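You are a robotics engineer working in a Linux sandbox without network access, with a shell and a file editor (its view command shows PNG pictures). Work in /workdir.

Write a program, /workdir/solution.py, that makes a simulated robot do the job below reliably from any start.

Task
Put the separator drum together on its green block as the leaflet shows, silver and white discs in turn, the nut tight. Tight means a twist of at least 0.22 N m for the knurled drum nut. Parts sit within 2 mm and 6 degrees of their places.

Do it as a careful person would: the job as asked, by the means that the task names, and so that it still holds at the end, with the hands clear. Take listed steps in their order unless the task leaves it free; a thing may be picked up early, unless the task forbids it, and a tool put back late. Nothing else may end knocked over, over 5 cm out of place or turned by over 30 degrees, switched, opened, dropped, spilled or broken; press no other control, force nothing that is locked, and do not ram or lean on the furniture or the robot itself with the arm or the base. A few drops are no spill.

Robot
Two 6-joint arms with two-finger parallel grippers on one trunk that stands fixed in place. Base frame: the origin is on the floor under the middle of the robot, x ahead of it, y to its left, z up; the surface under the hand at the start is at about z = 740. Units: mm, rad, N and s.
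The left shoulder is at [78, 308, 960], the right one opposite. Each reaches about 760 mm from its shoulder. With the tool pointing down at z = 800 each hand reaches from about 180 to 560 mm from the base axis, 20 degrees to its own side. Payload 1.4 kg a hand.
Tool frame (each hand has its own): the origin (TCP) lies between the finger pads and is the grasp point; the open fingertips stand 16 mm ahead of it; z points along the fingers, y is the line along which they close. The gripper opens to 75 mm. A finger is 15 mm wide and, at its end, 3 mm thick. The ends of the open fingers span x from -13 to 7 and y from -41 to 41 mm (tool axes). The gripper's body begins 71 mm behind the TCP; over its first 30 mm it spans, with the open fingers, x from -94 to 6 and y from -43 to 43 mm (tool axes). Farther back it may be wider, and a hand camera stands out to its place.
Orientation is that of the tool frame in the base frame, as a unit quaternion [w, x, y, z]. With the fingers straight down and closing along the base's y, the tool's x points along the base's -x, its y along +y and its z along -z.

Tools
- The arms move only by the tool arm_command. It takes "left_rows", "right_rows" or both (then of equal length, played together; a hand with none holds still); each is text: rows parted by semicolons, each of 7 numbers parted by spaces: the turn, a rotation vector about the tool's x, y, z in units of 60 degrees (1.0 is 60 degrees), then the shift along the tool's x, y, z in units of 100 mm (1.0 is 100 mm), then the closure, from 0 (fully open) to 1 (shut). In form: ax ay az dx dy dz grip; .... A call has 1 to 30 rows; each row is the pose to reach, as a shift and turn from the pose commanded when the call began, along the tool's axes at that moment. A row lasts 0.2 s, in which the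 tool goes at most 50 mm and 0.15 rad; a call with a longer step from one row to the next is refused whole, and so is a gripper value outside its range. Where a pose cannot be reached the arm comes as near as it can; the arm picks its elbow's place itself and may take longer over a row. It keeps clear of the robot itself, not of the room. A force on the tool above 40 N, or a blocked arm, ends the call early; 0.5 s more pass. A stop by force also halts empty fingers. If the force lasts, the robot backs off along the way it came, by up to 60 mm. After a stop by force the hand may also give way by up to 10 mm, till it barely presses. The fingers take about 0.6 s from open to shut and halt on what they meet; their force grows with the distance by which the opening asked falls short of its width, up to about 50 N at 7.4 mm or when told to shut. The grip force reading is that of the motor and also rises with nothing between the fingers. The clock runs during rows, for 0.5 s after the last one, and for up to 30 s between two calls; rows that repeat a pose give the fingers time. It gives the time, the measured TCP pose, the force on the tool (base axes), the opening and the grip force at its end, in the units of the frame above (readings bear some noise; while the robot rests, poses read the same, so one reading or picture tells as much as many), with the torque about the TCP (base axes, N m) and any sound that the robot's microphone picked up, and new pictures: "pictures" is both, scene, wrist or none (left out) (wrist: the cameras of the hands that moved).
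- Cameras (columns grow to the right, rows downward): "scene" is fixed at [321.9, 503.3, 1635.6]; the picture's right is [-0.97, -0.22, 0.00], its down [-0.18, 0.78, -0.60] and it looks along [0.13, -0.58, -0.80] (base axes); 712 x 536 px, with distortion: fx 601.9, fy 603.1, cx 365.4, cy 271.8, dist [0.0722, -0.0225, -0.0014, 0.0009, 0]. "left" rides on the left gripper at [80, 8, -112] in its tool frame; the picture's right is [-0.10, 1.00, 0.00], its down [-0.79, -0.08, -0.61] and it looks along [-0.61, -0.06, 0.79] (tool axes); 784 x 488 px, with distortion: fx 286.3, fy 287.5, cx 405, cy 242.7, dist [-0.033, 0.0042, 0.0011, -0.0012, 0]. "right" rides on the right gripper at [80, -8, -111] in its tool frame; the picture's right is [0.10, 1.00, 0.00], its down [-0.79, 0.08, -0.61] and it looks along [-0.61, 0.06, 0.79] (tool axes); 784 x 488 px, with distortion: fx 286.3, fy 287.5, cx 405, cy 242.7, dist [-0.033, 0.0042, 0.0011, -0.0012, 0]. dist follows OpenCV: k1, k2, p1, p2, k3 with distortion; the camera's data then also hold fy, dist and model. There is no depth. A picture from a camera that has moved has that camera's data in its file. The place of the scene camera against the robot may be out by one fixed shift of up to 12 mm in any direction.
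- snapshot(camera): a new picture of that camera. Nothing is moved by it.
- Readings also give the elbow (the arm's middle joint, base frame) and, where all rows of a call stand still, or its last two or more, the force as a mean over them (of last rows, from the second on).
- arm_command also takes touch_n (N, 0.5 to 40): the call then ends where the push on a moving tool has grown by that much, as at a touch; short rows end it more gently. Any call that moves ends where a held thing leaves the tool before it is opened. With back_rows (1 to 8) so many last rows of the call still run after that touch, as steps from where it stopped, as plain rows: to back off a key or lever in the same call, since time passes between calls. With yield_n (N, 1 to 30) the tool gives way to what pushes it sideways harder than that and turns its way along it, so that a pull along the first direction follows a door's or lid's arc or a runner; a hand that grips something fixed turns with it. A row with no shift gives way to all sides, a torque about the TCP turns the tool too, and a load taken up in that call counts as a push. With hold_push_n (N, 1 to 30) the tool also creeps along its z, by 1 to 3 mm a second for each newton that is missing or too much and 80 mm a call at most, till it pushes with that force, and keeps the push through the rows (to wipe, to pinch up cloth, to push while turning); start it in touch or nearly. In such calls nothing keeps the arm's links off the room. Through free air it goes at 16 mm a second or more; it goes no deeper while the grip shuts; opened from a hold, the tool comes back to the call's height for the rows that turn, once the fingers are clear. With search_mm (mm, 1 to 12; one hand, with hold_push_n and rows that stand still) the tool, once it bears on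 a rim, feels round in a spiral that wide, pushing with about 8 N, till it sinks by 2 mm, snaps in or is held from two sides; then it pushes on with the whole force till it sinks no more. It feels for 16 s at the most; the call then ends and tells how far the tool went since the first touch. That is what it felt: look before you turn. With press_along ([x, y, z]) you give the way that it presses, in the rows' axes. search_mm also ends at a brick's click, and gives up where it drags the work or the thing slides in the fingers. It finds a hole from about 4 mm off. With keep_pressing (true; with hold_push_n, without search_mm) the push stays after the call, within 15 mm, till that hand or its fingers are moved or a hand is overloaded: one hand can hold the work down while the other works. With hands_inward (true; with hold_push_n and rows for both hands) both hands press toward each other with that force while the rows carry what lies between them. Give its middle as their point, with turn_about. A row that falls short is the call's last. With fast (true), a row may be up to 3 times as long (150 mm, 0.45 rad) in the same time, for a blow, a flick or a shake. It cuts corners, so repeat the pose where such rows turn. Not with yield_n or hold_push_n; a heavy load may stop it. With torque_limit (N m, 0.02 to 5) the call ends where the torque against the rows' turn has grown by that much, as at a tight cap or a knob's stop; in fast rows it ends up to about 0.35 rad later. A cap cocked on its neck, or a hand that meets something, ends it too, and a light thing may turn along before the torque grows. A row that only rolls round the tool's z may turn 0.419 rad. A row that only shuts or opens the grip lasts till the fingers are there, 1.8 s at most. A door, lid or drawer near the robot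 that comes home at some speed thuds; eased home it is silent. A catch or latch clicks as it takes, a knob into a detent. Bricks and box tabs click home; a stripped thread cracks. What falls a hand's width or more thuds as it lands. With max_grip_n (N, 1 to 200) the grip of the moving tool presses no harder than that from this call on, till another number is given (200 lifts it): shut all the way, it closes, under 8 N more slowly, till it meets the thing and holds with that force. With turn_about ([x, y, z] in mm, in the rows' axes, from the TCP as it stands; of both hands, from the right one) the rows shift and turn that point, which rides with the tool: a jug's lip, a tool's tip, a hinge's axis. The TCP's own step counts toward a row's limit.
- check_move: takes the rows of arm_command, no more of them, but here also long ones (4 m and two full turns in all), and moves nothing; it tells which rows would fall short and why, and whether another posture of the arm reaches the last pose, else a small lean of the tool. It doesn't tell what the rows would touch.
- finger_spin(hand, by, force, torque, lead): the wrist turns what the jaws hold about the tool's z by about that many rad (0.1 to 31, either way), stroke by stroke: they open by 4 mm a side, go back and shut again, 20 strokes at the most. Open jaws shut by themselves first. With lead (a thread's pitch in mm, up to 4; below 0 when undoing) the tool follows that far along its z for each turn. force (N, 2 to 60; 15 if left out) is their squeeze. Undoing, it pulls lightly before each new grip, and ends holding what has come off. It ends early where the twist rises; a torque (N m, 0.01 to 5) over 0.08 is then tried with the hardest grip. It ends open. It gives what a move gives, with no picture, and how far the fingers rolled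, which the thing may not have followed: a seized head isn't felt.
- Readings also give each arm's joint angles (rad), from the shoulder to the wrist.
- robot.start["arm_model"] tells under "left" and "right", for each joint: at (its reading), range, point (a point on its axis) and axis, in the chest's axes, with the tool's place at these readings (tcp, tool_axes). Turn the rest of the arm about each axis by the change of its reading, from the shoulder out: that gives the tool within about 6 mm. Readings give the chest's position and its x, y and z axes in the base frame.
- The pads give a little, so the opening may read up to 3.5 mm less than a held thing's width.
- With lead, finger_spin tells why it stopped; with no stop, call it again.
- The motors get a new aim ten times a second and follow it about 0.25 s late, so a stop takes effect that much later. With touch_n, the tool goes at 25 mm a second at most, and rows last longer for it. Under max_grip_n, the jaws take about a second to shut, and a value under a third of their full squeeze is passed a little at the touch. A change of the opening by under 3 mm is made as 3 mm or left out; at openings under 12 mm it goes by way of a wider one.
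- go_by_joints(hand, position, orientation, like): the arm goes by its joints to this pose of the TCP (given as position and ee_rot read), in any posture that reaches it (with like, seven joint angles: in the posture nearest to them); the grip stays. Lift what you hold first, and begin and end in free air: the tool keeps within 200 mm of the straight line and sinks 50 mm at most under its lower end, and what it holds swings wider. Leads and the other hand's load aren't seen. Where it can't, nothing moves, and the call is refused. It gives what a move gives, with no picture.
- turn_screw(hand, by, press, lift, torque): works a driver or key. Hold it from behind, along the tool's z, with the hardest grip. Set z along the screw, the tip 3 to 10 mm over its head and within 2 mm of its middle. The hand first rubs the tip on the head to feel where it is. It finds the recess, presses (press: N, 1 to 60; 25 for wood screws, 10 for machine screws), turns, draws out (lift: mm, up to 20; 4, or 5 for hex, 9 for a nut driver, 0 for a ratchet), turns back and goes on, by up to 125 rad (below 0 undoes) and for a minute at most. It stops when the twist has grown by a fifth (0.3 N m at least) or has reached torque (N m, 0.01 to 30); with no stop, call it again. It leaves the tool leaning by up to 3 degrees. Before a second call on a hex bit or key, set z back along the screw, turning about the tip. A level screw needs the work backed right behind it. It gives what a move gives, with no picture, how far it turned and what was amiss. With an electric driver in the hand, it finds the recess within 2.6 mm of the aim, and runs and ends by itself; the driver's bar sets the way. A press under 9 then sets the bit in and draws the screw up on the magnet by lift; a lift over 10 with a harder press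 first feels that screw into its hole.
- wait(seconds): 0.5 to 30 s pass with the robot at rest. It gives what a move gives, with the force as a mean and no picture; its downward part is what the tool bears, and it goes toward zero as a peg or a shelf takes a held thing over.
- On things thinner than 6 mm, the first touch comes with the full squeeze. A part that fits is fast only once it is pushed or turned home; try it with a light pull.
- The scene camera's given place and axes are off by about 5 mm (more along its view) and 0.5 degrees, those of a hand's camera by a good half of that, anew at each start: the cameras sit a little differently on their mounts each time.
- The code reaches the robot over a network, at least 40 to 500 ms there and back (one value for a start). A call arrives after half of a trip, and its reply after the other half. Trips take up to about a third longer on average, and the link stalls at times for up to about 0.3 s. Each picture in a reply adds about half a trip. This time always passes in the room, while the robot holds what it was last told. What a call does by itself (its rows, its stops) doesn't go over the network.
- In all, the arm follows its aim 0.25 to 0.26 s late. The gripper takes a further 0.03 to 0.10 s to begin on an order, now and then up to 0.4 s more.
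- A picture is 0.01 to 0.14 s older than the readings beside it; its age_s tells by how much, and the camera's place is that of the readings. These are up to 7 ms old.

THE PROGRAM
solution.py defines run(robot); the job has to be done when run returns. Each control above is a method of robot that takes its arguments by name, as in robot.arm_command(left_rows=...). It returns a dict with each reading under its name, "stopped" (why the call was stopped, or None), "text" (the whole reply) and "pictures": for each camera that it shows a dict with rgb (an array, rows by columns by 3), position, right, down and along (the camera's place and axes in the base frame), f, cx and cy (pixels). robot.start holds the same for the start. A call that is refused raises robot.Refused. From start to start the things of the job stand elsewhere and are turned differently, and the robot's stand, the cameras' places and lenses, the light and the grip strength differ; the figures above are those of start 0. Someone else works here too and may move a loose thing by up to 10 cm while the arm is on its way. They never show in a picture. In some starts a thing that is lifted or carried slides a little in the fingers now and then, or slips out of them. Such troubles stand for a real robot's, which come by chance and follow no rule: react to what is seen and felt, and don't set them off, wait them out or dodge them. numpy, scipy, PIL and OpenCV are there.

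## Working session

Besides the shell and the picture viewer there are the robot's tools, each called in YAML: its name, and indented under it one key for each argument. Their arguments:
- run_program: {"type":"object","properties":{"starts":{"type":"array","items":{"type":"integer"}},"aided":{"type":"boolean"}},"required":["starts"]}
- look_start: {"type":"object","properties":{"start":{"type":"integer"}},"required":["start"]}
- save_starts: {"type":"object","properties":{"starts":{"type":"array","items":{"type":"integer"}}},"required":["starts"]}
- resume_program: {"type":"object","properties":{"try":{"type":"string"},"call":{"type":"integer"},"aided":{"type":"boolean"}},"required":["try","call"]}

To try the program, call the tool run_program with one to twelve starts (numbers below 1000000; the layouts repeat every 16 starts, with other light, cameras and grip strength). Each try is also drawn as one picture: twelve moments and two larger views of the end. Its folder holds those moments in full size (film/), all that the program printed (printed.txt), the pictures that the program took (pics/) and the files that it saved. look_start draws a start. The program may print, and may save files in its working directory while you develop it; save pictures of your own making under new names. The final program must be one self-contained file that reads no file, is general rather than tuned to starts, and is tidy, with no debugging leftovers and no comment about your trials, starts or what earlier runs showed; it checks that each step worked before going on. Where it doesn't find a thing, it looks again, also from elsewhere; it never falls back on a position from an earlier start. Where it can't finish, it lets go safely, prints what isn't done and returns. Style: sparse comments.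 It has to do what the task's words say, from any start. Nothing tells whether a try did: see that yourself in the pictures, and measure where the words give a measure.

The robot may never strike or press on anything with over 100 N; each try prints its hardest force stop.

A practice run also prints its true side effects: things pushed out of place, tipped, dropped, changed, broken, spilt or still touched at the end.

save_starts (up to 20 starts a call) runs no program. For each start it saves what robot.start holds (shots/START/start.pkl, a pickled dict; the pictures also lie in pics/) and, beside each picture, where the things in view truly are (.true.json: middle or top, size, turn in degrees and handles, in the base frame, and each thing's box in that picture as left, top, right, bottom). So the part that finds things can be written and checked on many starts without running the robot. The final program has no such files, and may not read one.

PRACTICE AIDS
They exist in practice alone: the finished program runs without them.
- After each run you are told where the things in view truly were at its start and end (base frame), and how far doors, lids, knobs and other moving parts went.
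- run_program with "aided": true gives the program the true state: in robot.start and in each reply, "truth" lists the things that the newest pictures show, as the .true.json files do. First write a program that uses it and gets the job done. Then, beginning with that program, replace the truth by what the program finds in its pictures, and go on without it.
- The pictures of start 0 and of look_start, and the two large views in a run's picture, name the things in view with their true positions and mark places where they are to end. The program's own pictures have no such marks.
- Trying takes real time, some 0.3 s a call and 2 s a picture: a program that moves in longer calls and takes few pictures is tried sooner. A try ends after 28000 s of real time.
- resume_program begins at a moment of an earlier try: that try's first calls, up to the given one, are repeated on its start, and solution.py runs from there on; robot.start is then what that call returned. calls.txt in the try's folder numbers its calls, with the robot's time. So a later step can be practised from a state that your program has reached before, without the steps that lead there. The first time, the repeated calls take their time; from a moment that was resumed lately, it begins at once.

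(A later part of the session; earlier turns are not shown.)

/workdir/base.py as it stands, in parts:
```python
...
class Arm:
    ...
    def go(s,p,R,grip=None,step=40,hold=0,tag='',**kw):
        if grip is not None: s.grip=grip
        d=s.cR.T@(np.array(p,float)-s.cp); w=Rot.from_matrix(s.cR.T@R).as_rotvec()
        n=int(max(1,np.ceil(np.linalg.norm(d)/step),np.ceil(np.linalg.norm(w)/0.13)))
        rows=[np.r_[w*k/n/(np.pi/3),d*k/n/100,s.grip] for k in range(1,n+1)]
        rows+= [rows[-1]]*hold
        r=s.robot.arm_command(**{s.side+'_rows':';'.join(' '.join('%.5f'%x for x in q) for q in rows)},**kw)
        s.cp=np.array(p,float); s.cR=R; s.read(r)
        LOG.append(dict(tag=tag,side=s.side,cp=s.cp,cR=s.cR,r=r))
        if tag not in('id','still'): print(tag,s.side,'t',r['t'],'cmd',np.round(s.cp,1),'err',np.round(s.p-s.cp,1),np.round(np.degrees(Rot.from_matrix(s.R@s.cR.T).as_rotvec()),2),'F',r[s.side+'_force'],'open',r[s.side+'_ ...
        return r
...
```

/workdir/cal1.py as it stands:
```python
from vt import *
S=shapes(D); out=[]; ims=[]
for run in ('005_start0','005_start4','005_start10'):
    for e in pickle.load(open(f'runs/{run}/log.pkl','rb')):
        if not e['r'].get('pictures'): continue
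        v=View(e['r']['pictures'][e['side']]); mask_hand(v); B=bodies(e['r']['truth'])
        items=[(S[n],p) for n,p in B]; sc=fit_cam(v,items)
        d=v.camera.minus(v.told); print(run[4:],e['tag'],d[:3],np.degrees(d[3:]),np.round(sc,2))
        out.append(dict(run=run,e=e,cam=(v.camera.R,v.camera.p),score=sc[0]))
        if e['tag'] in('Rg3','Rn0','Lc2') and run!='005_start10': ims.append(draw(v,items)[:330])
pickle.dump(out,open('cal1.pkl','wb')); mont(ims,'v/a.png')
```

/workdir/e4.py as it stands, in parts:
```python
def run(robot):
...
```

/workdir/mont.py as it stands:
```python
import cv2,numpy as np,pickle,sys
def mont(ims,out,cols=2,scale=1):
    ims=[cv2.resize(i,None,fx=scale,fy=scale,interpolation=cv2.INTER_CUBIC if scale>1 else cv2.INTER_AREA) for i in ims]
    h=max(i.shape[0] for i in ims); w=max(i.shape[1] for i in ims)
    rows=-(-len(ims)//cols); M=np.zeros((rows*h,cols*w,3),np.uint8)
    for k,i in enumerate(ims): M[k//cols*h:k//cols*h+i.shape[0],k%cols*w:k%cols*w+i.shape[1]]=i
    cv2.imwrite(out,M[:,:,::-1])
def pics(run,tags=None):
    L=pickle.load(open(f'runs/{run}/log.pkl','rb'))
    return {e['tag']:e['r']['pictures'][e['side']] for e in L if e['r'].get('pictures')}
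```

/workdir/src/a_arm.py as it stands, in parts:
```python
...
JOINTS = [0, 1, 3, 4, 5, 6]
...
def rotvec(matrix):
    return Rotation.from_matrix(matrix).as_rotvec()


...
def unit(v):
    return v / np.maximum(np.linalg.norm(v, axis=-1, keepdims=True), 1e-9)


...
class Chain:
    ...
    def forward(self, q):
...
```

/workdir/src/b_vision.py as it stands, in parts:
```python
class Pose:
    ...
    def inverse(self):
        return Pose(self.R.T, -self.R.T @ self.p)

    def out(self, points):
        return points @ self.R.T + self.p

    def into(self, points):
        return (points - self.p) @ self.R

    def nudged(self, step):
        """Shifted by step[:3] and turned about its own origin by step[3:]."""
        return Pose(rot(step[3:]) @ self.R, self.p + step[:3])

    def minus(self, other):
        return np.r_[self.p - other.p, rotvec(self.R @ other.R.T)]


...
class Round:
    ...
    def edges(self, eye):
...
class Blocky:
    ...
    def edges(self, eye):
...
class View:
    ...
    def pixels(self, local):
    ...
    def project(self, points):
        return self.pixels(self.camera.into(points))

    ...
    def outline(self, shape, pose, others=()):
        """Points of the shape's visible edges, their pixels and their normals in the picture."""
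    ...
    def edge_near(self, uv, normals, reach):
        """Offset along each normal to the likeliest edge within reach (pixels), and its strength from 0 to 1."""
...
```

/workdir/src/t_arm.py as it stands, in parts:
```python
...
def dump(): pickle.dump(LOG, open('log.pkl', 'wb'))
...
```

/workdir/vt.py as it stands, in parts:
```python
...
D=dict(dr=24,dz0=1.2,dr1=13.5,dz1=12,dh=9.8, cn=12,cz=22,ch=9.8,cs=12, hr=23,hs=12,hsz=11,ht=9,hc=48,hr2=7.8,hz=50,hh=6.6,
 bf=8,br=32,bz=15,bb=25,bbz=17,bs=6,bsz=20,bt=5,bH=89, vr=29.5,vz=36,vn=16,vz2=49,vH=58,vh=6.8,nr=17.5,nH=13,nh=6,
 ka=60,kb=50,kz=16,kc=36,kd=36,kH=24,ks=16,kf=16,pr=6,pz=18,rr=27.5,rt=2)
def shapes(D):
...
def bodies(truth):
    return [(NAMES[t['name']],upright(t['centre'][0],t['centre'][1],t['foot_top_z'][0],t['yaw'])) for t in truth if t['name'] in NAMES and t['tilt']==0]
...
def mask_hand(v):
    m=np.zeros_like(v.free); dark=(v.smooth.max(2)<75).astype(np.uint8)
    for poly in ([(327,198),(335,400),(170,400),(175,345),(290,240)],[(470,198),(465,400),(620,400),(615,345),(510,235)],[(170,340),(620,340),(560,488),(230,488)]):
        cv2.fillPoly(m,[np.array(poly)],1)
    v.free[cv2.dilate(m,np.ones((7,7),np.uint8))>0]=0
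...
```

View /workdir/v/a.png

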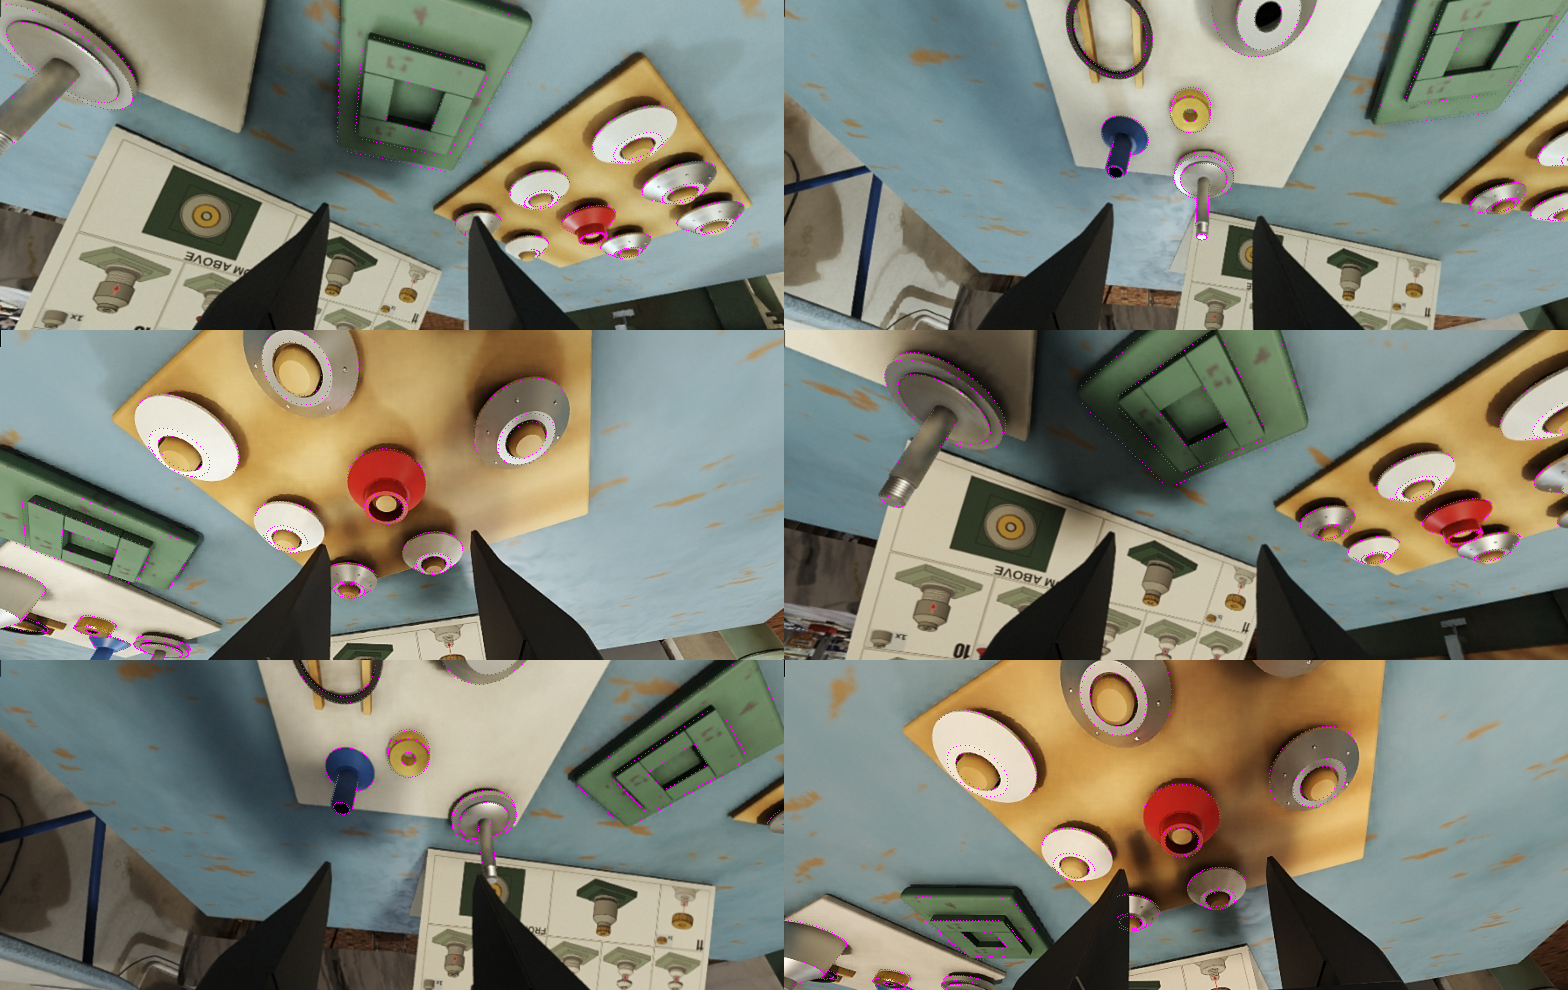

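```bash
cd /workdir
cat > cal2.py <<'E'
from vt import *
import vt
C=[c for c in pickle.load(open('cal1.pkl','rb')) if c['score']>0.47]
V=[]
for c in C:
    v=View(c['e']['r']['pictures'][c['e']['side']]); mask_hand(v); v.camera=Pose(*c['cam']); v.c=c; V.append(v)
keys=[k for k in D if k not in('dz0','kf','pr','pz','cs','hc','hr2','bsz')]
obj={}
for v in V:
    v.B=[]
    for n,p in bodies(v.c['e']['r']['truth']):
        k=(v.c['run'],n,tuple(p.p)); obj.setdefault(k,[len(obj),p,p]); v.B.append(k)
nd=len(keys); N=nd+4*len(obj)+6*len(V); D0=dict(D)
for it,reach in enumerate([4,4,3,3,2,2,2,1.5,1.5]):
    S=shapes(D); Sd={k:shapes({**D,k:D[k]+.01}) for k in keys}
    dep={n:[k for k in keys if (not np.array_equal(Sd[k][n].section,S[n].section) if n!='block' else Sd[k][n].rims!=S[n].rims)] for n in S}
    H=np.zeros((N,N)); g=np.zeros(N); stats={}
    for vi,v in enumerate(V):
        items=[(S[k[1]],obj[k][1]) for k in v.B]
        pegs=[(S['peg'],obj[k][1]) for k in v.B if k[1] in('disc','cone')]
        for i,k in enumerate(v.B):
            sh,po=items[i]
            if np.linalg.norm(po.p-v.camera.p)>330: continue
            P,uv,n=v.outline(sh,po,items[:i]+items[i+1:]+pegs); seen=v.seen
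            if len(P)<20: continue
            lab=np.repeat(np.arange(len(sh.counts)),sh.counts)[seen]
            d,s=v.edge_near(uv,n,reach); w=s/(1+(d/(reach/3))**2); cols=[];idx=[]
            f=lambda u:np.sum((u-uv)*n,1)
            for kk in dep[k[1]]:
                Q=Sd[kk][k[1]].edges(po.into(v.camera.p))[0]
                if len(Q)==len(seen): cols.append(f(v.project(po.out(Q[seen])))/.01); idx.append(keys.index(kk))
            for j,a in enumerate((0,1,2,5)):
                e=.001 if a==5 else .1; cols.append(f(v.project(po.nudged(np.eye(6)[a]*e).out(po.into(P))))/e*(a<5 or k[1]=='block')); idx.append(nd+4*obj[k][0]+j)
            for a,e in enumerate([.1]*3+[.001]*3):
                cols.append(f(v.pixels(v.camera.nudged(np.eye(6)[a]*e).into(P)))/e); idx.append(nd+4*len(obj)+6*vi+a)
            J=np.stack(cols,1); H[np.ix_(idx,idx)]+=J.T@(J*w[:,None]); g[idx]+=J.T@(w*d)
            for l in np.unique(lab): stats.setdefault((k[1],min(l,4)),[]).append(np.c_[d,s][lab==l])
    for i,k in enumerate(keys): H[i,i]+=3; g[i]+=3*(D0[k]-D[k])
    for k,(i,p,p0) in obj.items():
        e=p0.minus(p)[[0,1,2,5]]
        for j,w in enumerate((30,30,3000 if k[1]!='ring' else 30,3e4)): H[nd+4*i+j,nd+4*i+j]+=w; g[nd+4*i+j]+=w*e[j]
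    x=np.linalg.solve(H+np.eye(N)*1e-3,g)*1.3
    for i,k in enumerate(keys): D[k]+=x[i]
    for k,o in obj.items(): a=x[nd+4*o[0]:][:4]; o[1]=o[1].nudged(np.array([a[0],a[1],a[2],0,0,a[3]]))
    for vi,v in enumerate(V): v.camera=v.camera.nudged(x[nd+4*len(obj)+6*vi:][:6])
print({k:round(float(D[k]),1) for k in keys})
for k in sorted(stats):
    a=np.vstack(stats[k]); print(k[0],k[1],len(a),'str %.2f in %.2f'%(a[:,1].mean(),np.mean((np.abs(a[:,0])<.6)&(a[:,1]>.2))),end=' | ')
for v in V: v.c['cam']=(v.camera.R,v.camera.p)
pickle.dump(C,open('cal2.pkl','wb')); pickle.dump(D,open('D.pkl','wb'))
E
time python3 cal2.py
cat > cal3.py <<'E'
from vt import *
C=pickle.load(open('cal2.pkl','rb'))
for run in('005_start0','005_start4','005_start10'):
  st=pickle.load(open(f'shots/{run[9:]}/start.pkl','rb'))
  for side in('right','left'):
    cs=[c for c in C if c['run']==run and c['e']['side']==side]
    if len(cs)<5: continue
    ch=Chain(st,side); data=[]
    for c in cs:
        r=c['e']['r']; w,x,y,z=r[side+'_ee_rot']; tool=Pose(Rotation.from_quat([x,y,z,w]).as_matrix(),r[side+'_position'])
        told=View(r['pictures'][side]).told; q=np.array(r[side+'_joint angles'])[JOINTS]
        data.append((q,tool.inverse()@told,Pose(*c['cam']),told,c['e']['aim']-q))
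    M=data[0][1]
    def res(x,show=False):
        o=[]
        for q,m,cam,told,lag in data:
            p,R,_=ch.forward(q); p2,R2,_=ch.forward(q+x[:6]/1000)
            pred=Pose(R2,p2)@M.nudged(x[6:]*[1,1,1,.001,.001,.001])@M.inverse()@Pose(R,p).inverse()@told
            e=cam.minus(pred); o.append(np.r_[e[:3],e[3:]*200])
        if show: return np.array(o)
        return np.r_[np.ravel(o)/.5,x/np.array([30]*6+[3]*3+[5]*3)]
    x=least_squares(res,np.zeros(12),loss='soft_l1').x; o=res(x,True)
    print(run,side,'offs mrad',x[:6].round(0),'mount',x[6:].round(1),'rms mm',o[:,:3].std(0),'deg',np.degrees(o[:,3:].std(0)/200))
    if run=='005_start0':
        for c,e,d in zip(cs,o,data): print('  ',c['e']['tag'],e[:3].round(1),np.degrees(e[3:]/200),(d[4]*1000).round())
print(M.p,M.R)
E
python3 cal3.py
```

```text
{'dr': 24.0, 'dr1': 14.1, 'dz1': 12.3, 'dh': 9.8, 'cn': 12.5, 'cz': 21.6, 'ch': 9.7, 'hr': 22.7, 'hs': 12.0, 'hsz': 11.0, 'ht': 9.0, 'hz': 50.0, 'hh': 6.3, 'bf': 7.9, 'br': 32.0, 'bz': 14.2, 'bb': 25.0, 'bbz': 16.2, 'bs': 6.4, 'bt': 4.9, 'bH': 88.9, 'vr': 29.6, 'vz': 35.6, 'vn': 16.2, 'vz2': 49.0, 'vH': 58.4, 'vh': 6.9, 'nr': 16.4, 'nH': 13.2, 'nh': 5.9, 'ka': 59.3, 'kb': 49.4, 'kz': 14.2, 'kc': 34.0, 'kd': 33.8, 'kH': 23.5, 'ks': 15.7, 'rr': 27.5, 'rt': 2.4}
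block 0 2125 str 0.67 in 0.87 | block 1 1031 str 0.81 in 0.93 | block 2 2083 str 0.61 in 0.73 | bottom 0 511 str 0.73 in 0.81 | bottom 1 1032 str 0.61 in 0.93 | bottom 2 943 str 0.62 in 0.65 | bottom 3 123 str 0.64 in 0.82 | bottom 4 591 str 0.68 in 0.86 | cone 0 719 str 0.76 in 0.79 | cone 1 710 str 0.77 in 0.66 | cone 2 556 str 0.88 in 0.78 | cone 3 60 str 0.70 in 0.67 | cone 4 120 str 0.72 in 0.58 | cover 0 155 str 0.56 in 0.86 | cover 1 310 str 0.65 in 0.92 | cover 2 118 str 0.81 in 0.70 | cover 4 167 str 0.65 in 0.74 | disc 0 4873 str 0.82 in 0.86 | disc 1 5663 str 0.54 in 0.67 | disc 2 3241 str 0.87 in 0.83 | disc 3 448 str 0.75 in 0.53 | disc 4 541 str 0.73 in 0.59 | holder 0 253 str 0.85 in 0.98 | holder 1 101 str 0.89 in 0.66 | holder 2 56 str 0.85 in 0.95 | holder 3 69 str 0.82 in 0.93 | nut 0 159 str 0.70 in 0.82 | nut 1 335 str 0.72 in 0.70 | nut 2 167 str 0.84 in 0.92 | nut 3 40 str 0.79 in 0.35 | nut 4 30 str 0.76 in 0.63 | ring 0 333 str 0.84 in 0.79 | ring 1 368 str 0.90 in 0.85 | 005_start0 right offs mrad [  7.  12. -16.   8.  19.  -3.] mount [ 4.6  0.8 -2.5  1.9 -2.1 -0.4] rms mm [1.24 1.21 0.86] deg [0.4  0.18 0.2 ]
   Rg0 [-0.1 -1.5  0.7] [ 0.93 -0.22 -0.37] [  8.  14. -11.   4.  11. -18.]
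   Rg1 [-0.4  1.5  0.3] [-0.38 -0.1  -0.4 ] [ 10. -28.  13. -16.  -8. -13.]
   Rg2 [-0.2  0.1  0.1] [-0.04  0.1  -0.07] [  6. -27.  11. -21.   8. -15.]
   Rg3 [-0.4  0.9  1.1] [-0.14 -0.14  0.06] [ -7.  23.  10. -16. -15. -15.]
   Rg4 [ 0.4 -0.2  1.6] [-0.23 -0.11 -0.24] [  4.  25.   9. -10. -15. -16.]
   Rg5 [-0.9  2.   0.3] [-0.35  0.04  0.12] [ -5. -24. -25.  19. -11. -13.]
   Rg6 [ 3.4 -1.4 -1.1] [0.11 0.26 0.32] [  6.  23. -23.  15. -13.  13.]
   Rg7 [ 0.1  0.2 -1.3] [ 0.02  0.04 -0.1 ] [  9.  19. -15.   8.  -9. -12.]
   Rg8 [-0.5  1.6 -0.8] [-0.05 -0.02  0.2 ] [ -6. -30.  10.   6.  15.  14.]
   Rg9 [ 2.5 -0.5 -1.2] [0.   0.18 0.02] [  8.  20. -13.  -9. -15. -18.]
   Rg10 [ 0.6 -0.3 -0.1] [-0.38  0.12 -0.11] [  6. -31.  18. -22. -11. -13.]
   Rn0 [-1.   1.8 -0.2] [ 0.43 -0.35  0.1 ] [ -7.  24. -24.  10. -15. -11.]
   Rn1 [ 0.5 -1.5  0.2] [ 0.72 -0.31 -0.01] [  6.  19. -20.  11. -11.  10.]
005_start0 left offs mrad [-23.  37. -33.  51.   3.  37.] mount [-2.1  1.3 -3.   2.2  7.1 -1.1] rms mm [0.71 1.82 1.28] deg [0.19 0.24 0.21]
   Lc0 [0.7 1.  0.1] [ 0.19 -0.58  0.33] [  5.  19. -18.  14.  -2. -13.]
   Lc1 [-0.3 -1.5 -1.1] [-0.05  0.13 -0.25] [ -6. -34.  21. -21.  15.  11.]
   Lc2 [ 0.6 -1.6  1. ] [-0.24  0.01 -0.14] [ -2.  19.  19. -18.  11.  -8.]
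   Lc3 [ 0.7  0.7 -1. ] [0.04 0.07 0.11] [  5. -30. -13.  15. -11.  10.]
   Lc4 [1.1 0.1 1.5] [-0.19  0.17  0.14] [  8.  24. -20. -15.  11. -13.]
   Lc5 [ 0.3 -1.4 -0.6] [-0.03 -0.05 -0.02] [ -7. -21.   6.  11.  13. -11.]
   Lc6 [-0.7 -1.8  0.2] [-0.   -0.33 -0.18] [ -7.  18. -11.  11.  19.  15.]
   Lg0 [-0.4  2.6  0.6] [0.43 0.16 0.32] [ 10.  26. -21.  12. -13. -15.]
   Lg2 [-1.1  3.4 -3. ] [ 0.17 -0.14 -0.18] [ -5. -33.  10.  21.  -9. -13.]
005_start4 right offs mrad [ 17. -32.  40. -51.  16.   1.] mount [ 5.9 -1.2  1.8  7.2 -1.1  0.4] rms mm [1.14 1.4  1.51] deg [0.35 0.11 0.19]
005_start4 left offs mrad [ -9.  68. -71.  93.   7. -13.] mount [-4.7  0.  -7.9  7.3  4.4  0.3] rms mm [1.25 3.03 1.56] deg [0.14 0.16 0.19]
005_start10 left offs mrad [-18.  10.  13. -34. -31.  35.] mount [-4.2 -3.5 -3.3  2.2  1.6  0.1] rms mm [1.09 0.62 0.4 ] deg [0.11 0.17 0.23]
[  80.46    8.09 -111.65] [[-0.1  -0.79 -0.61]
 [ 1.   -0.08 -0.06]
 [-0.   -0.61  0.79]]
real	0m8.732s
user	0m8.633s
sys	0m0.288s
```

```bash
cd /workdir; cat > cal3.py <<'E'
from vt import *
C=pickle.load(open('cal2.pkl','rb')); G=[]
for run in('005_start0','005_start4','005_start10'):
  st=pickle.load(open(f'shots/{run[9:]}/start.pkl','rb'))
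  for side in('right','left'):
    cs=[c for c in C if c['run']==run and c['e']['side']==side]
    if len(cs)<5: continue
    ch=Chain(st,side); data=[]
    for c in cs:
        r=c['e']['r']; w,x,y,z=r[side+'_ee_rot']; tool=Pose(Rotation.from_quat([x,y,z,w]).as_matrix(),r[side+'_position'])
        told=View(r['pictures'][side]).told; q=np.array(r[side+'_joint angles'])[JOINTS]
        J=ch.forward(q)[2]; J=J.copy(); J[:3]+=np.cross(J[3:].T,told.p-tool.p).T
        Jm=np.zeros((6,6)); Jm[:3,:3]=tool.R; Jm[3:,3:]=tool.R/1000
        e=Pose(*c['cam']).minus(told); p,R,Jt=ch.forward(q)
        grav=(Jt[2]+np.cross(Jt[3:].T,R@[-40,0,-120])[:,2])
        data.append((J/1000,Jm,e,np.sign(c['e']['aim']-q),q,grav,c['e']['tag']))
    G.append((run,side,data))
W=np.array([1,1,1,200,200,200.])
def fit(extra,name,common=True,show=False):
    A=[];b=[]; ne=extra(G[0][2][0]).shape[1]; n=len(G)
    for i,(_,_,data) in enumerate(G):
        for d in data:
            row=np.zeros((6,12*n+ne*(1 if common else n))); row[:,12*i:12*i+6]=d[0]; row[:,12*i+6:12*i+12]=d[1]
            o=12*n+(0 if common else ne*i); row[:,o:o+ne]=extra(d); A.append(row*W[:,None]); b.append(d[2]*W)
    A=np.vstack(A);b=np.concatenate(b); pr=np.r_[np.tile([25]*6+[3]*3+[4]*3,n),[10]*(A.shape[1]-12*n)]
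    w=np.ones(len(b))
    for _ in range(5):
        x=np.linalg.solve(A.T@(A*w[:,None])/.25+np.diag(1/pr**2),A.T@(w*b)/.25); r=b-A@x; w=1/(1+(r/1.5)**2)
    r=r.reshape(-1,6); print(name,'rms',r[:,:3].std(0),np.degrees(r[:,3:].std(0)/200),'\n',x[12*n:].reshape(-1,max(ne,1)).round(1) if ne else '')
    if show: print(x[:12*n].reshape(n,12).round(1))
fit(lambda d:np.zeros((6,0)),'base')
fit(lambda d:d[0]*d[3],'sign')
fit(lambda d:d[0]*d[3],'sign each',False)
fit(lambda d:np.c_[d[0]*d[3],d[0]*d[5]/100],'sign+grav',show=True)
fit(lambda d:np.c_[d[0]*d[3],d[0]*(d[4]-[0,.7,1.2,.9,1.57,0])],'sign+gain each',False,show=True)
E
python3 cal3.py
```

```text
base rms [1.13 1.93 1.28] [0.3  0.18 0.2 ] 
 
sign rms [1.01 2.02 1.21] [0.28 0.15 0.11] 
 [[-2.9 -1.8 -0.7 -1.1 -2.  -1. ]]
sign each rms [1.07 1.73 1.02] [0.28 0.17 0.14] 
 [[-3.2 -1.4 -1.1 -2.1 -1.2 -2.4]
 [-3.5 -3.2 -0.6 -0.8 -2.8 -0.3]
 [ 0.3 -0.3 -0.6 -0.9 -0.8  0.2]
 [-3.5 -3.4 -0.2 -0.9 -2.1 -0.5]
 [-2.1 -0.4 -1.8 -0.9 -2.9 -2.3]]
sign+grav rms [0.99 2.02 1.18] [0.27 0.16 0.11] 
 [[ -2.9  -1.5  -0.5  -0.2  -2.1  -1.    0.   -2.6   2.5 -11.6   1.    0. ]]
[[  7.1  -2.   -7.7   8.5  18.3  -4.1   3.8   1.2  -1.2   1.4  -4.   -0.5]
 [-21.1  26.2 -29.3  53.3   4.4  39.1  -2.5   1.9  -1.8   1.8   4.1  -1.5]
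 [ 17.1 -52.   54.4 -50.1  19.1   0.2   4.3  -0.2   4.4   3.7  -5.1  -0.1]
 [-11.8  44.6 -45.7  86.    3.3 -14.6  -8.9  -0.9  -6.2   3.6   3.    0.4]
 [-14.8   0.1  16.2 -30.4 -30.3  37.9  -4.5  -1.6  -2.4   1.2  -1.   -0.7]]
sign+gain each rms [0.91 0.95 0.61] [0.27 0.16 0.2 ] 
 [[ -3.5  -1.3  -1.   -1.3  -1.5  -3.1   2.3  15.2  -1.3  -6.2   4.    7.9]
 [ -3.4  -2.9   0.1   0.4  -2.8  -0.5  -5.   -6.5 -11.1 -10.5   0.5   4.5]
 [  0.4  -0.6  -0.4   0.4  -1.2   1.3  13.3  18.9  -9.9 -18.   -1.5 -14.7]
 [ -3.4  -3.9   0.1  -1.9  -2.2  -0.1 -36.2  -4.9   2.8   6.8   1.1   9.2]
 [ -2.3  -0.4  -1.8  -1.   -3.1  -2.5   1.8  -2.5  -1.5   1.1  -0.5   0.8]]
[[  5.2   9.5 -12.3  10.5  17.1  -6.1   3.6   1.6  -1.    2.4  -3.7  -0.6]
 [-15.5  37.4 -32.2  55.5   5.4  41.7  -2.3   3.3  -2.1   1.9   2.3  -1.9]
 [  9.8 -26.7  21.8 -40.8  17.3   0.7   7.4  -1.    2.    5.8  -2.1   0.1]
 [ -0.5  71.5 -67.4  86.5   4.5 -14.6  -6.3  -1.3 -10.9   4.8   2.8   0.6]
 [-15.4   7.1  11.6 -26.  -29.2  36.3  -4.4  -1.9  -1.9   2.1   0.   -0.6]]
```

```bash
cd /workdir
python3 -c "
from mont import *
def c(p,x0,y0,x1,y1,s): return cv2.resize(cv2.convertScaleAbs(p[y0:y1,x0:x1],alpha=1.8),None,fx=s,fy=s,interpolation=cv2.INTER_CUBIC)
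a=pickle.load(open('shots/1/start.pkl','rb'))['pictures']['scene']['rgb'];b=pickle.load(open('shots/13/start.pkl','rb'))['pictures']['scene']['rgb']
Q=pickle.load(open('shots/0/start.pkl','rb'))['pictures']['right']['rgb']
mont([c(a,130,0,440,215,2.5),c(b,290,70,540,290,2.5),c(Q,170,190,400,400,2.8),c(Q,400,190,630,400,2.8)],'v/a.png',2)
"
```

```text
(no output)
```

View /workdir/v/a.png

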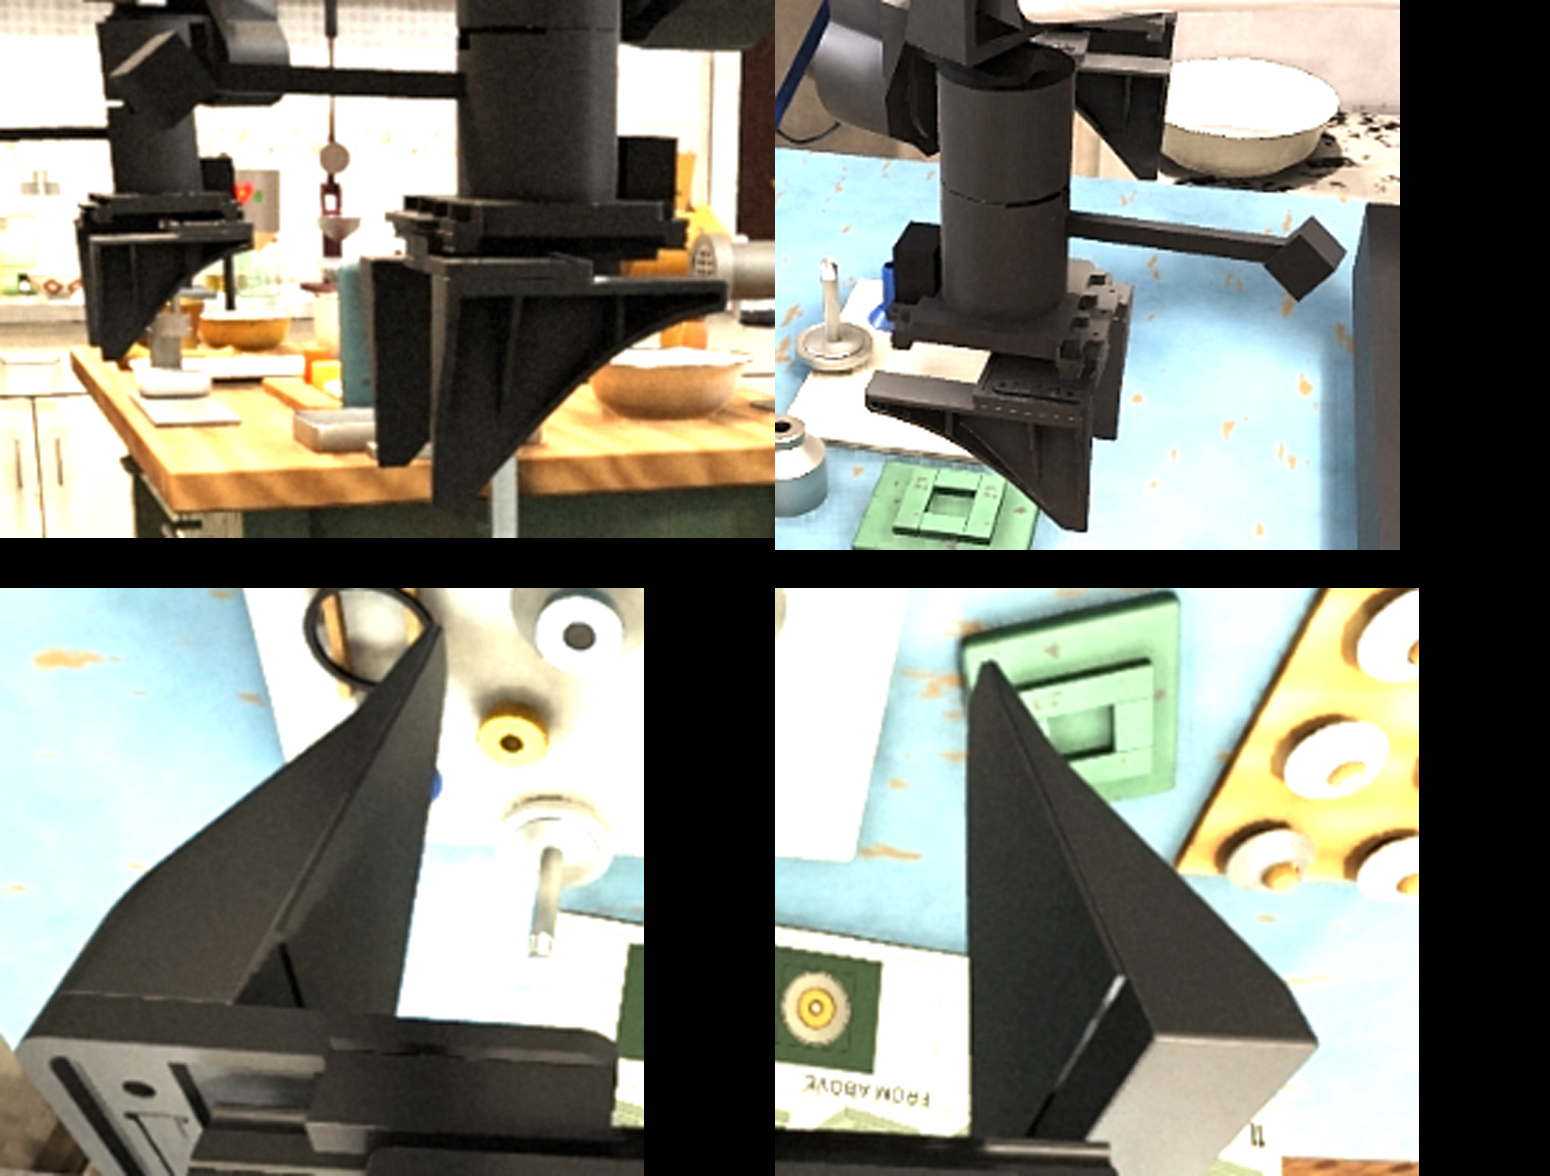

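```bash
cd /workdir; python3 - <<'E'
import json
for s in range(16):
    for th in json.load(open(f'/workdir/shots/{s}/pics/000_scene.true.json'))['things']:
        if th.get('tilt') or 'leaflet' in th['name']: print(s,th)
E
cat > cal4.py <<'E'
from vt import *
def toolpose(r,side):
    w,x,y,z=r[side+'_ee_rot']; return Pose(Rotation.from_quat([x,y,z,w]).as_matrix(),r[side+'_position'])
V=[]
def add(r,side,g):
    v=View(r['pictures'][side]); v.told=toolpose(r,side).inverse()@v.told; v.g=g; v.op=r[side+'_opening']; v.side=side; V.append(v)
for s in range(16):
    st=pickle.load(open(f'shots/{s}/start.pkl','rb'))
    for i,side in enumerate(('right','left')): add(st,side,2*s+i)
for side in('right','left'):
    vs=[v for v in V if v.side==side]; print(side,np.mean([v.told.p for v in vs],0),np.std([v.told.p for v in vs],0),np.std([rotvec(v.told.R@vs[0].told.R.T) for v in vs],0)*1000)
for run,tags in(('002_start0',('half',)),('003_start0',('grip','lift'))):
    for e in pickle.load(open(f'runs/{run}/log.pkl','rb')):
        if e['tag'] in tags: add(e['r'],e['side'],int(e['side']=='left'))
def model(m,op):
    polys=[np.array([[6.5,m[0],15],[6.5,m[1],0],[6.5,m[2],-12],[6.5,m[3],-30],[6.5,m[4],-50]]),np.array([[m[5],m[7],12],[m[6],m[7],-25]])]
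    P=[];T=[]
    for sg in(-1,1):
        for po in polys:
            po=(po+[0,op/2,0])*[1,sg,1]
            for a,b in zip(po,po[1:]):
                n=6 if len(po)>2 else 20
                P.append(a+(np.arange(n)[:,None]+.5)/n*(b-a)); T.append(np.tile(unit(b-a),(n,1)))
        P.append(np.array([[6.5,sg*(op/2+y),m[8]] for y in(1,1.5,2)])); T.append(np.tile([0,1.,0],(3,1)))
    return np.vstack(P),np.vstack(T)
m=np.array([3,6.5,10,17,25,-7,-37,0,16.]); X=np.zeros((32,6)); m0=m.copy()
for it,reach in enumerate([14,12,10,8,6,5,4,3,3,2,2,1.5,1.5]):
    N=len(m)+32*6; H=np.zeros((N,N)); g=np.zeros(N); sc=[]
    for v in V:
        v.camera=v.told.nudged(X[v.g]); P,T=model(m,v.op); uv=v.project(P); n=unit(v.project(P+.2*T)-uv)[:,::-1]*[-1,1]
        d,s=v.edge_near(uv,n,reach); w=s/(1+(d/(reach/3))**2); f=lambda u:np.sum((u-uv)*n,1); v.uv=uv
        J=np.stack([f(v.project(model(m+np.eye(len(m))[k]*.01,v.op)[0]))/.01 for k in range(len(m))]+[f(v.pixels(v.camera.nudged(np.eye(6)[a]*e).into(P)))/e for a,e in enumerate([.1]*3+[.001]*3)],1)
        idx=list(range(len(m)))+list(len(m)+6*v.g+np.arange(6)); H[np.ix_(idx,idx)]+=J.T@(J*w[:,None]); g[idx]+=J.T@(w*d); sc.append(np.mean((np.abs(d)<.6)&(s>.2)))
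    pr=np.r_[np.full(len(m),.01),np.tile([1/2.5**2]*3+[1/.004**2]*3,32)]; pr[7]=1000
    x=np.linalg.solve(H+np.diag(pr),g-pr*np.r_[m-m0,X.ravel()]); m+=x[:len(m)]; X+=x[len(m):].reshape(32,6)
print(m,np.round(sc,2)); print('mean',X[::2].mean(0),X[1::2].mean(0),'std',X.std(0)*[1,1,1,1e3,1e3,1e3]); print(X[[0,1,8,9,21]]*[1,1,1,1e3,1e3,1e3])
ims=[]
for v in (V[0],V[9],V[32],V[33]):
    im=cv2.resize(cv2.convertScaleAbs(v.rgb,alpha=1.3),None,fx=2,fy=2)
    for u in v.uv: cv2.circle(im,tuple(np.round((u+.5)*2-.5).astype(int)),1,(255,0,255),-1)
    ims.append(im[370:720,400:1200])
mont(ims,'v/a.png')
E
python3 cal4.py
```

```text
10 {'name': 'drum cover', 'centre': [445.0, -304.0, 774.0], 'size': [59.0, 59.0, 58.0], 'yaw': 71.0, 'tilt': 10, 'foot_top_z': [739.0, 809.0], 'box': [456, 370, 488, 401]}
11 {'name': 'drum cover', 'centre': [358.0, -296.0, 774.0], 'size': [59.0, 59.0, 58.0], 'yaw': 7.0, 'tilt': 11, 'foot_top_z': [739.0, 809.0], 'box': [421, 200, 450, 230]}
14 {'name': 'drum cover', 'centre': [416.0, -275.0, 775.0], 'size': [59.0, 59.0, 58.0], 'yaw': 62.0, 'tilt': 14, 'foot_top_z': [737.0, 813.0], 'box': [419, 192, 448, 222]}
right [  80.07   -7.83 -110.18] [0.16 0.25 0.22] [1.16 1.1  0.97]
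left [  79.96    7.86 -111.56] [0.46 0.41 0.14] [1.28 1.52 0.89]
[  2.47   5.19   7.37  14.96  23.26  -8.32 -33.82   0.02  14.87] [0.83 0.95 0.91 0.86 0.9  0.96 0.97 0.94 0.94 0.95 0.94 0.91 0.95 0.94 0.96 0.91 0.93 0.87 0.9  0.94 0.83 0.97 0.89 0.91 0.87 0.94 0.9  0.9  0.85 0.91 0.88 0.98 0.87 0.62 0.53]
mean [ 0.53 -0.36 -0.78 -0.    0.    0.  ] [-0.35  0.43  0.66 -0.    0.    0.  ] std [2.15 2.13 3.26 1.89 1.36 1.23]
[[ 2.31  2.33 -1.82  1.23 -0.19  2.59]
 [ 0.42  3.81  0.91 -2.71  0.11  0.38]
 [ 0.88  0.27  0.2  -1.48  0.61  0.08]
 [ 1.26 -2.68 -3.67 -0.86 -2.57  1.52]
 [-4.14 -2.71  5.    1.36  2.4   0.85]]
```

View /workdir/v/a.png

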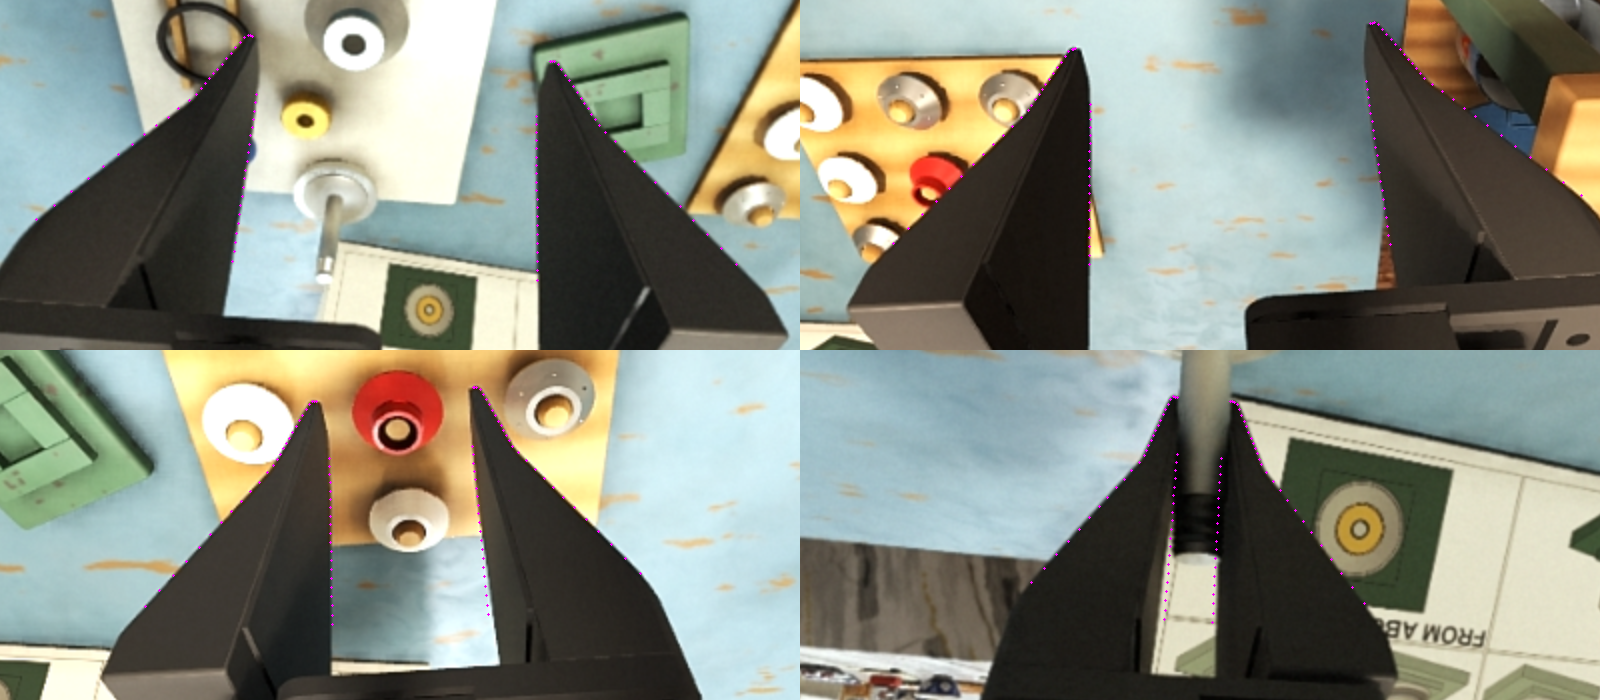

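```bash
cd /workdir
sed -i 's/np.array(\[\[m\[5\],m\[7\],12\],\[m\[6\],m\[7\],-25\]\])/np.array([[m[5],m[7],12],[m[6],m[9],-25]])/; s/m=np.array(\[3,6.5,10,17,25,-7,-37,0,16.\])/m=np.array([2.5,5.2,7.4,15,23,-8,-34,0,15.,1])/; s/pr\[7\]=1000/pr[7]=1/; s/(.grip.,.lift.)/("lift","show")/' cal4.py; python3 cal4.py | tail -8
cp src/b_vision.py src/old_b_vision.py; sed -i 's#src/b_vision.py#src/old_b_vision.py#' vt.py
```

```text
right [  80.07   -7.83 -110.18] [0.16 0.25 0.22] [1.16 1.1  0.97]
left [  79.96    7.86 -111.56] [0.46 0.41 0.14] [1.28 1.52 0.89]Traceback (most recent call last):
  File "/workdir/cal4.py", line 14, in <module>
    if e['tag'] in tags: add(e['r'],e['side'],int(e['side']=='left'))
                         ~~~^^^^^^^^^^^^^^^^^^^^^^^^^^^^^^^^^^^^^^^^^
  File "/workdir/cal4.py", line 6, in add
    v=View(r['pictures'][side]); v.told=toolpose(r,side).inverse()@v.told; v.g=g; v.op=r[side+'_opening']; v.side=side; V.append(v)
           ~~~~~~~~~~~~~^^^^^^
KeyError: 'right'
```

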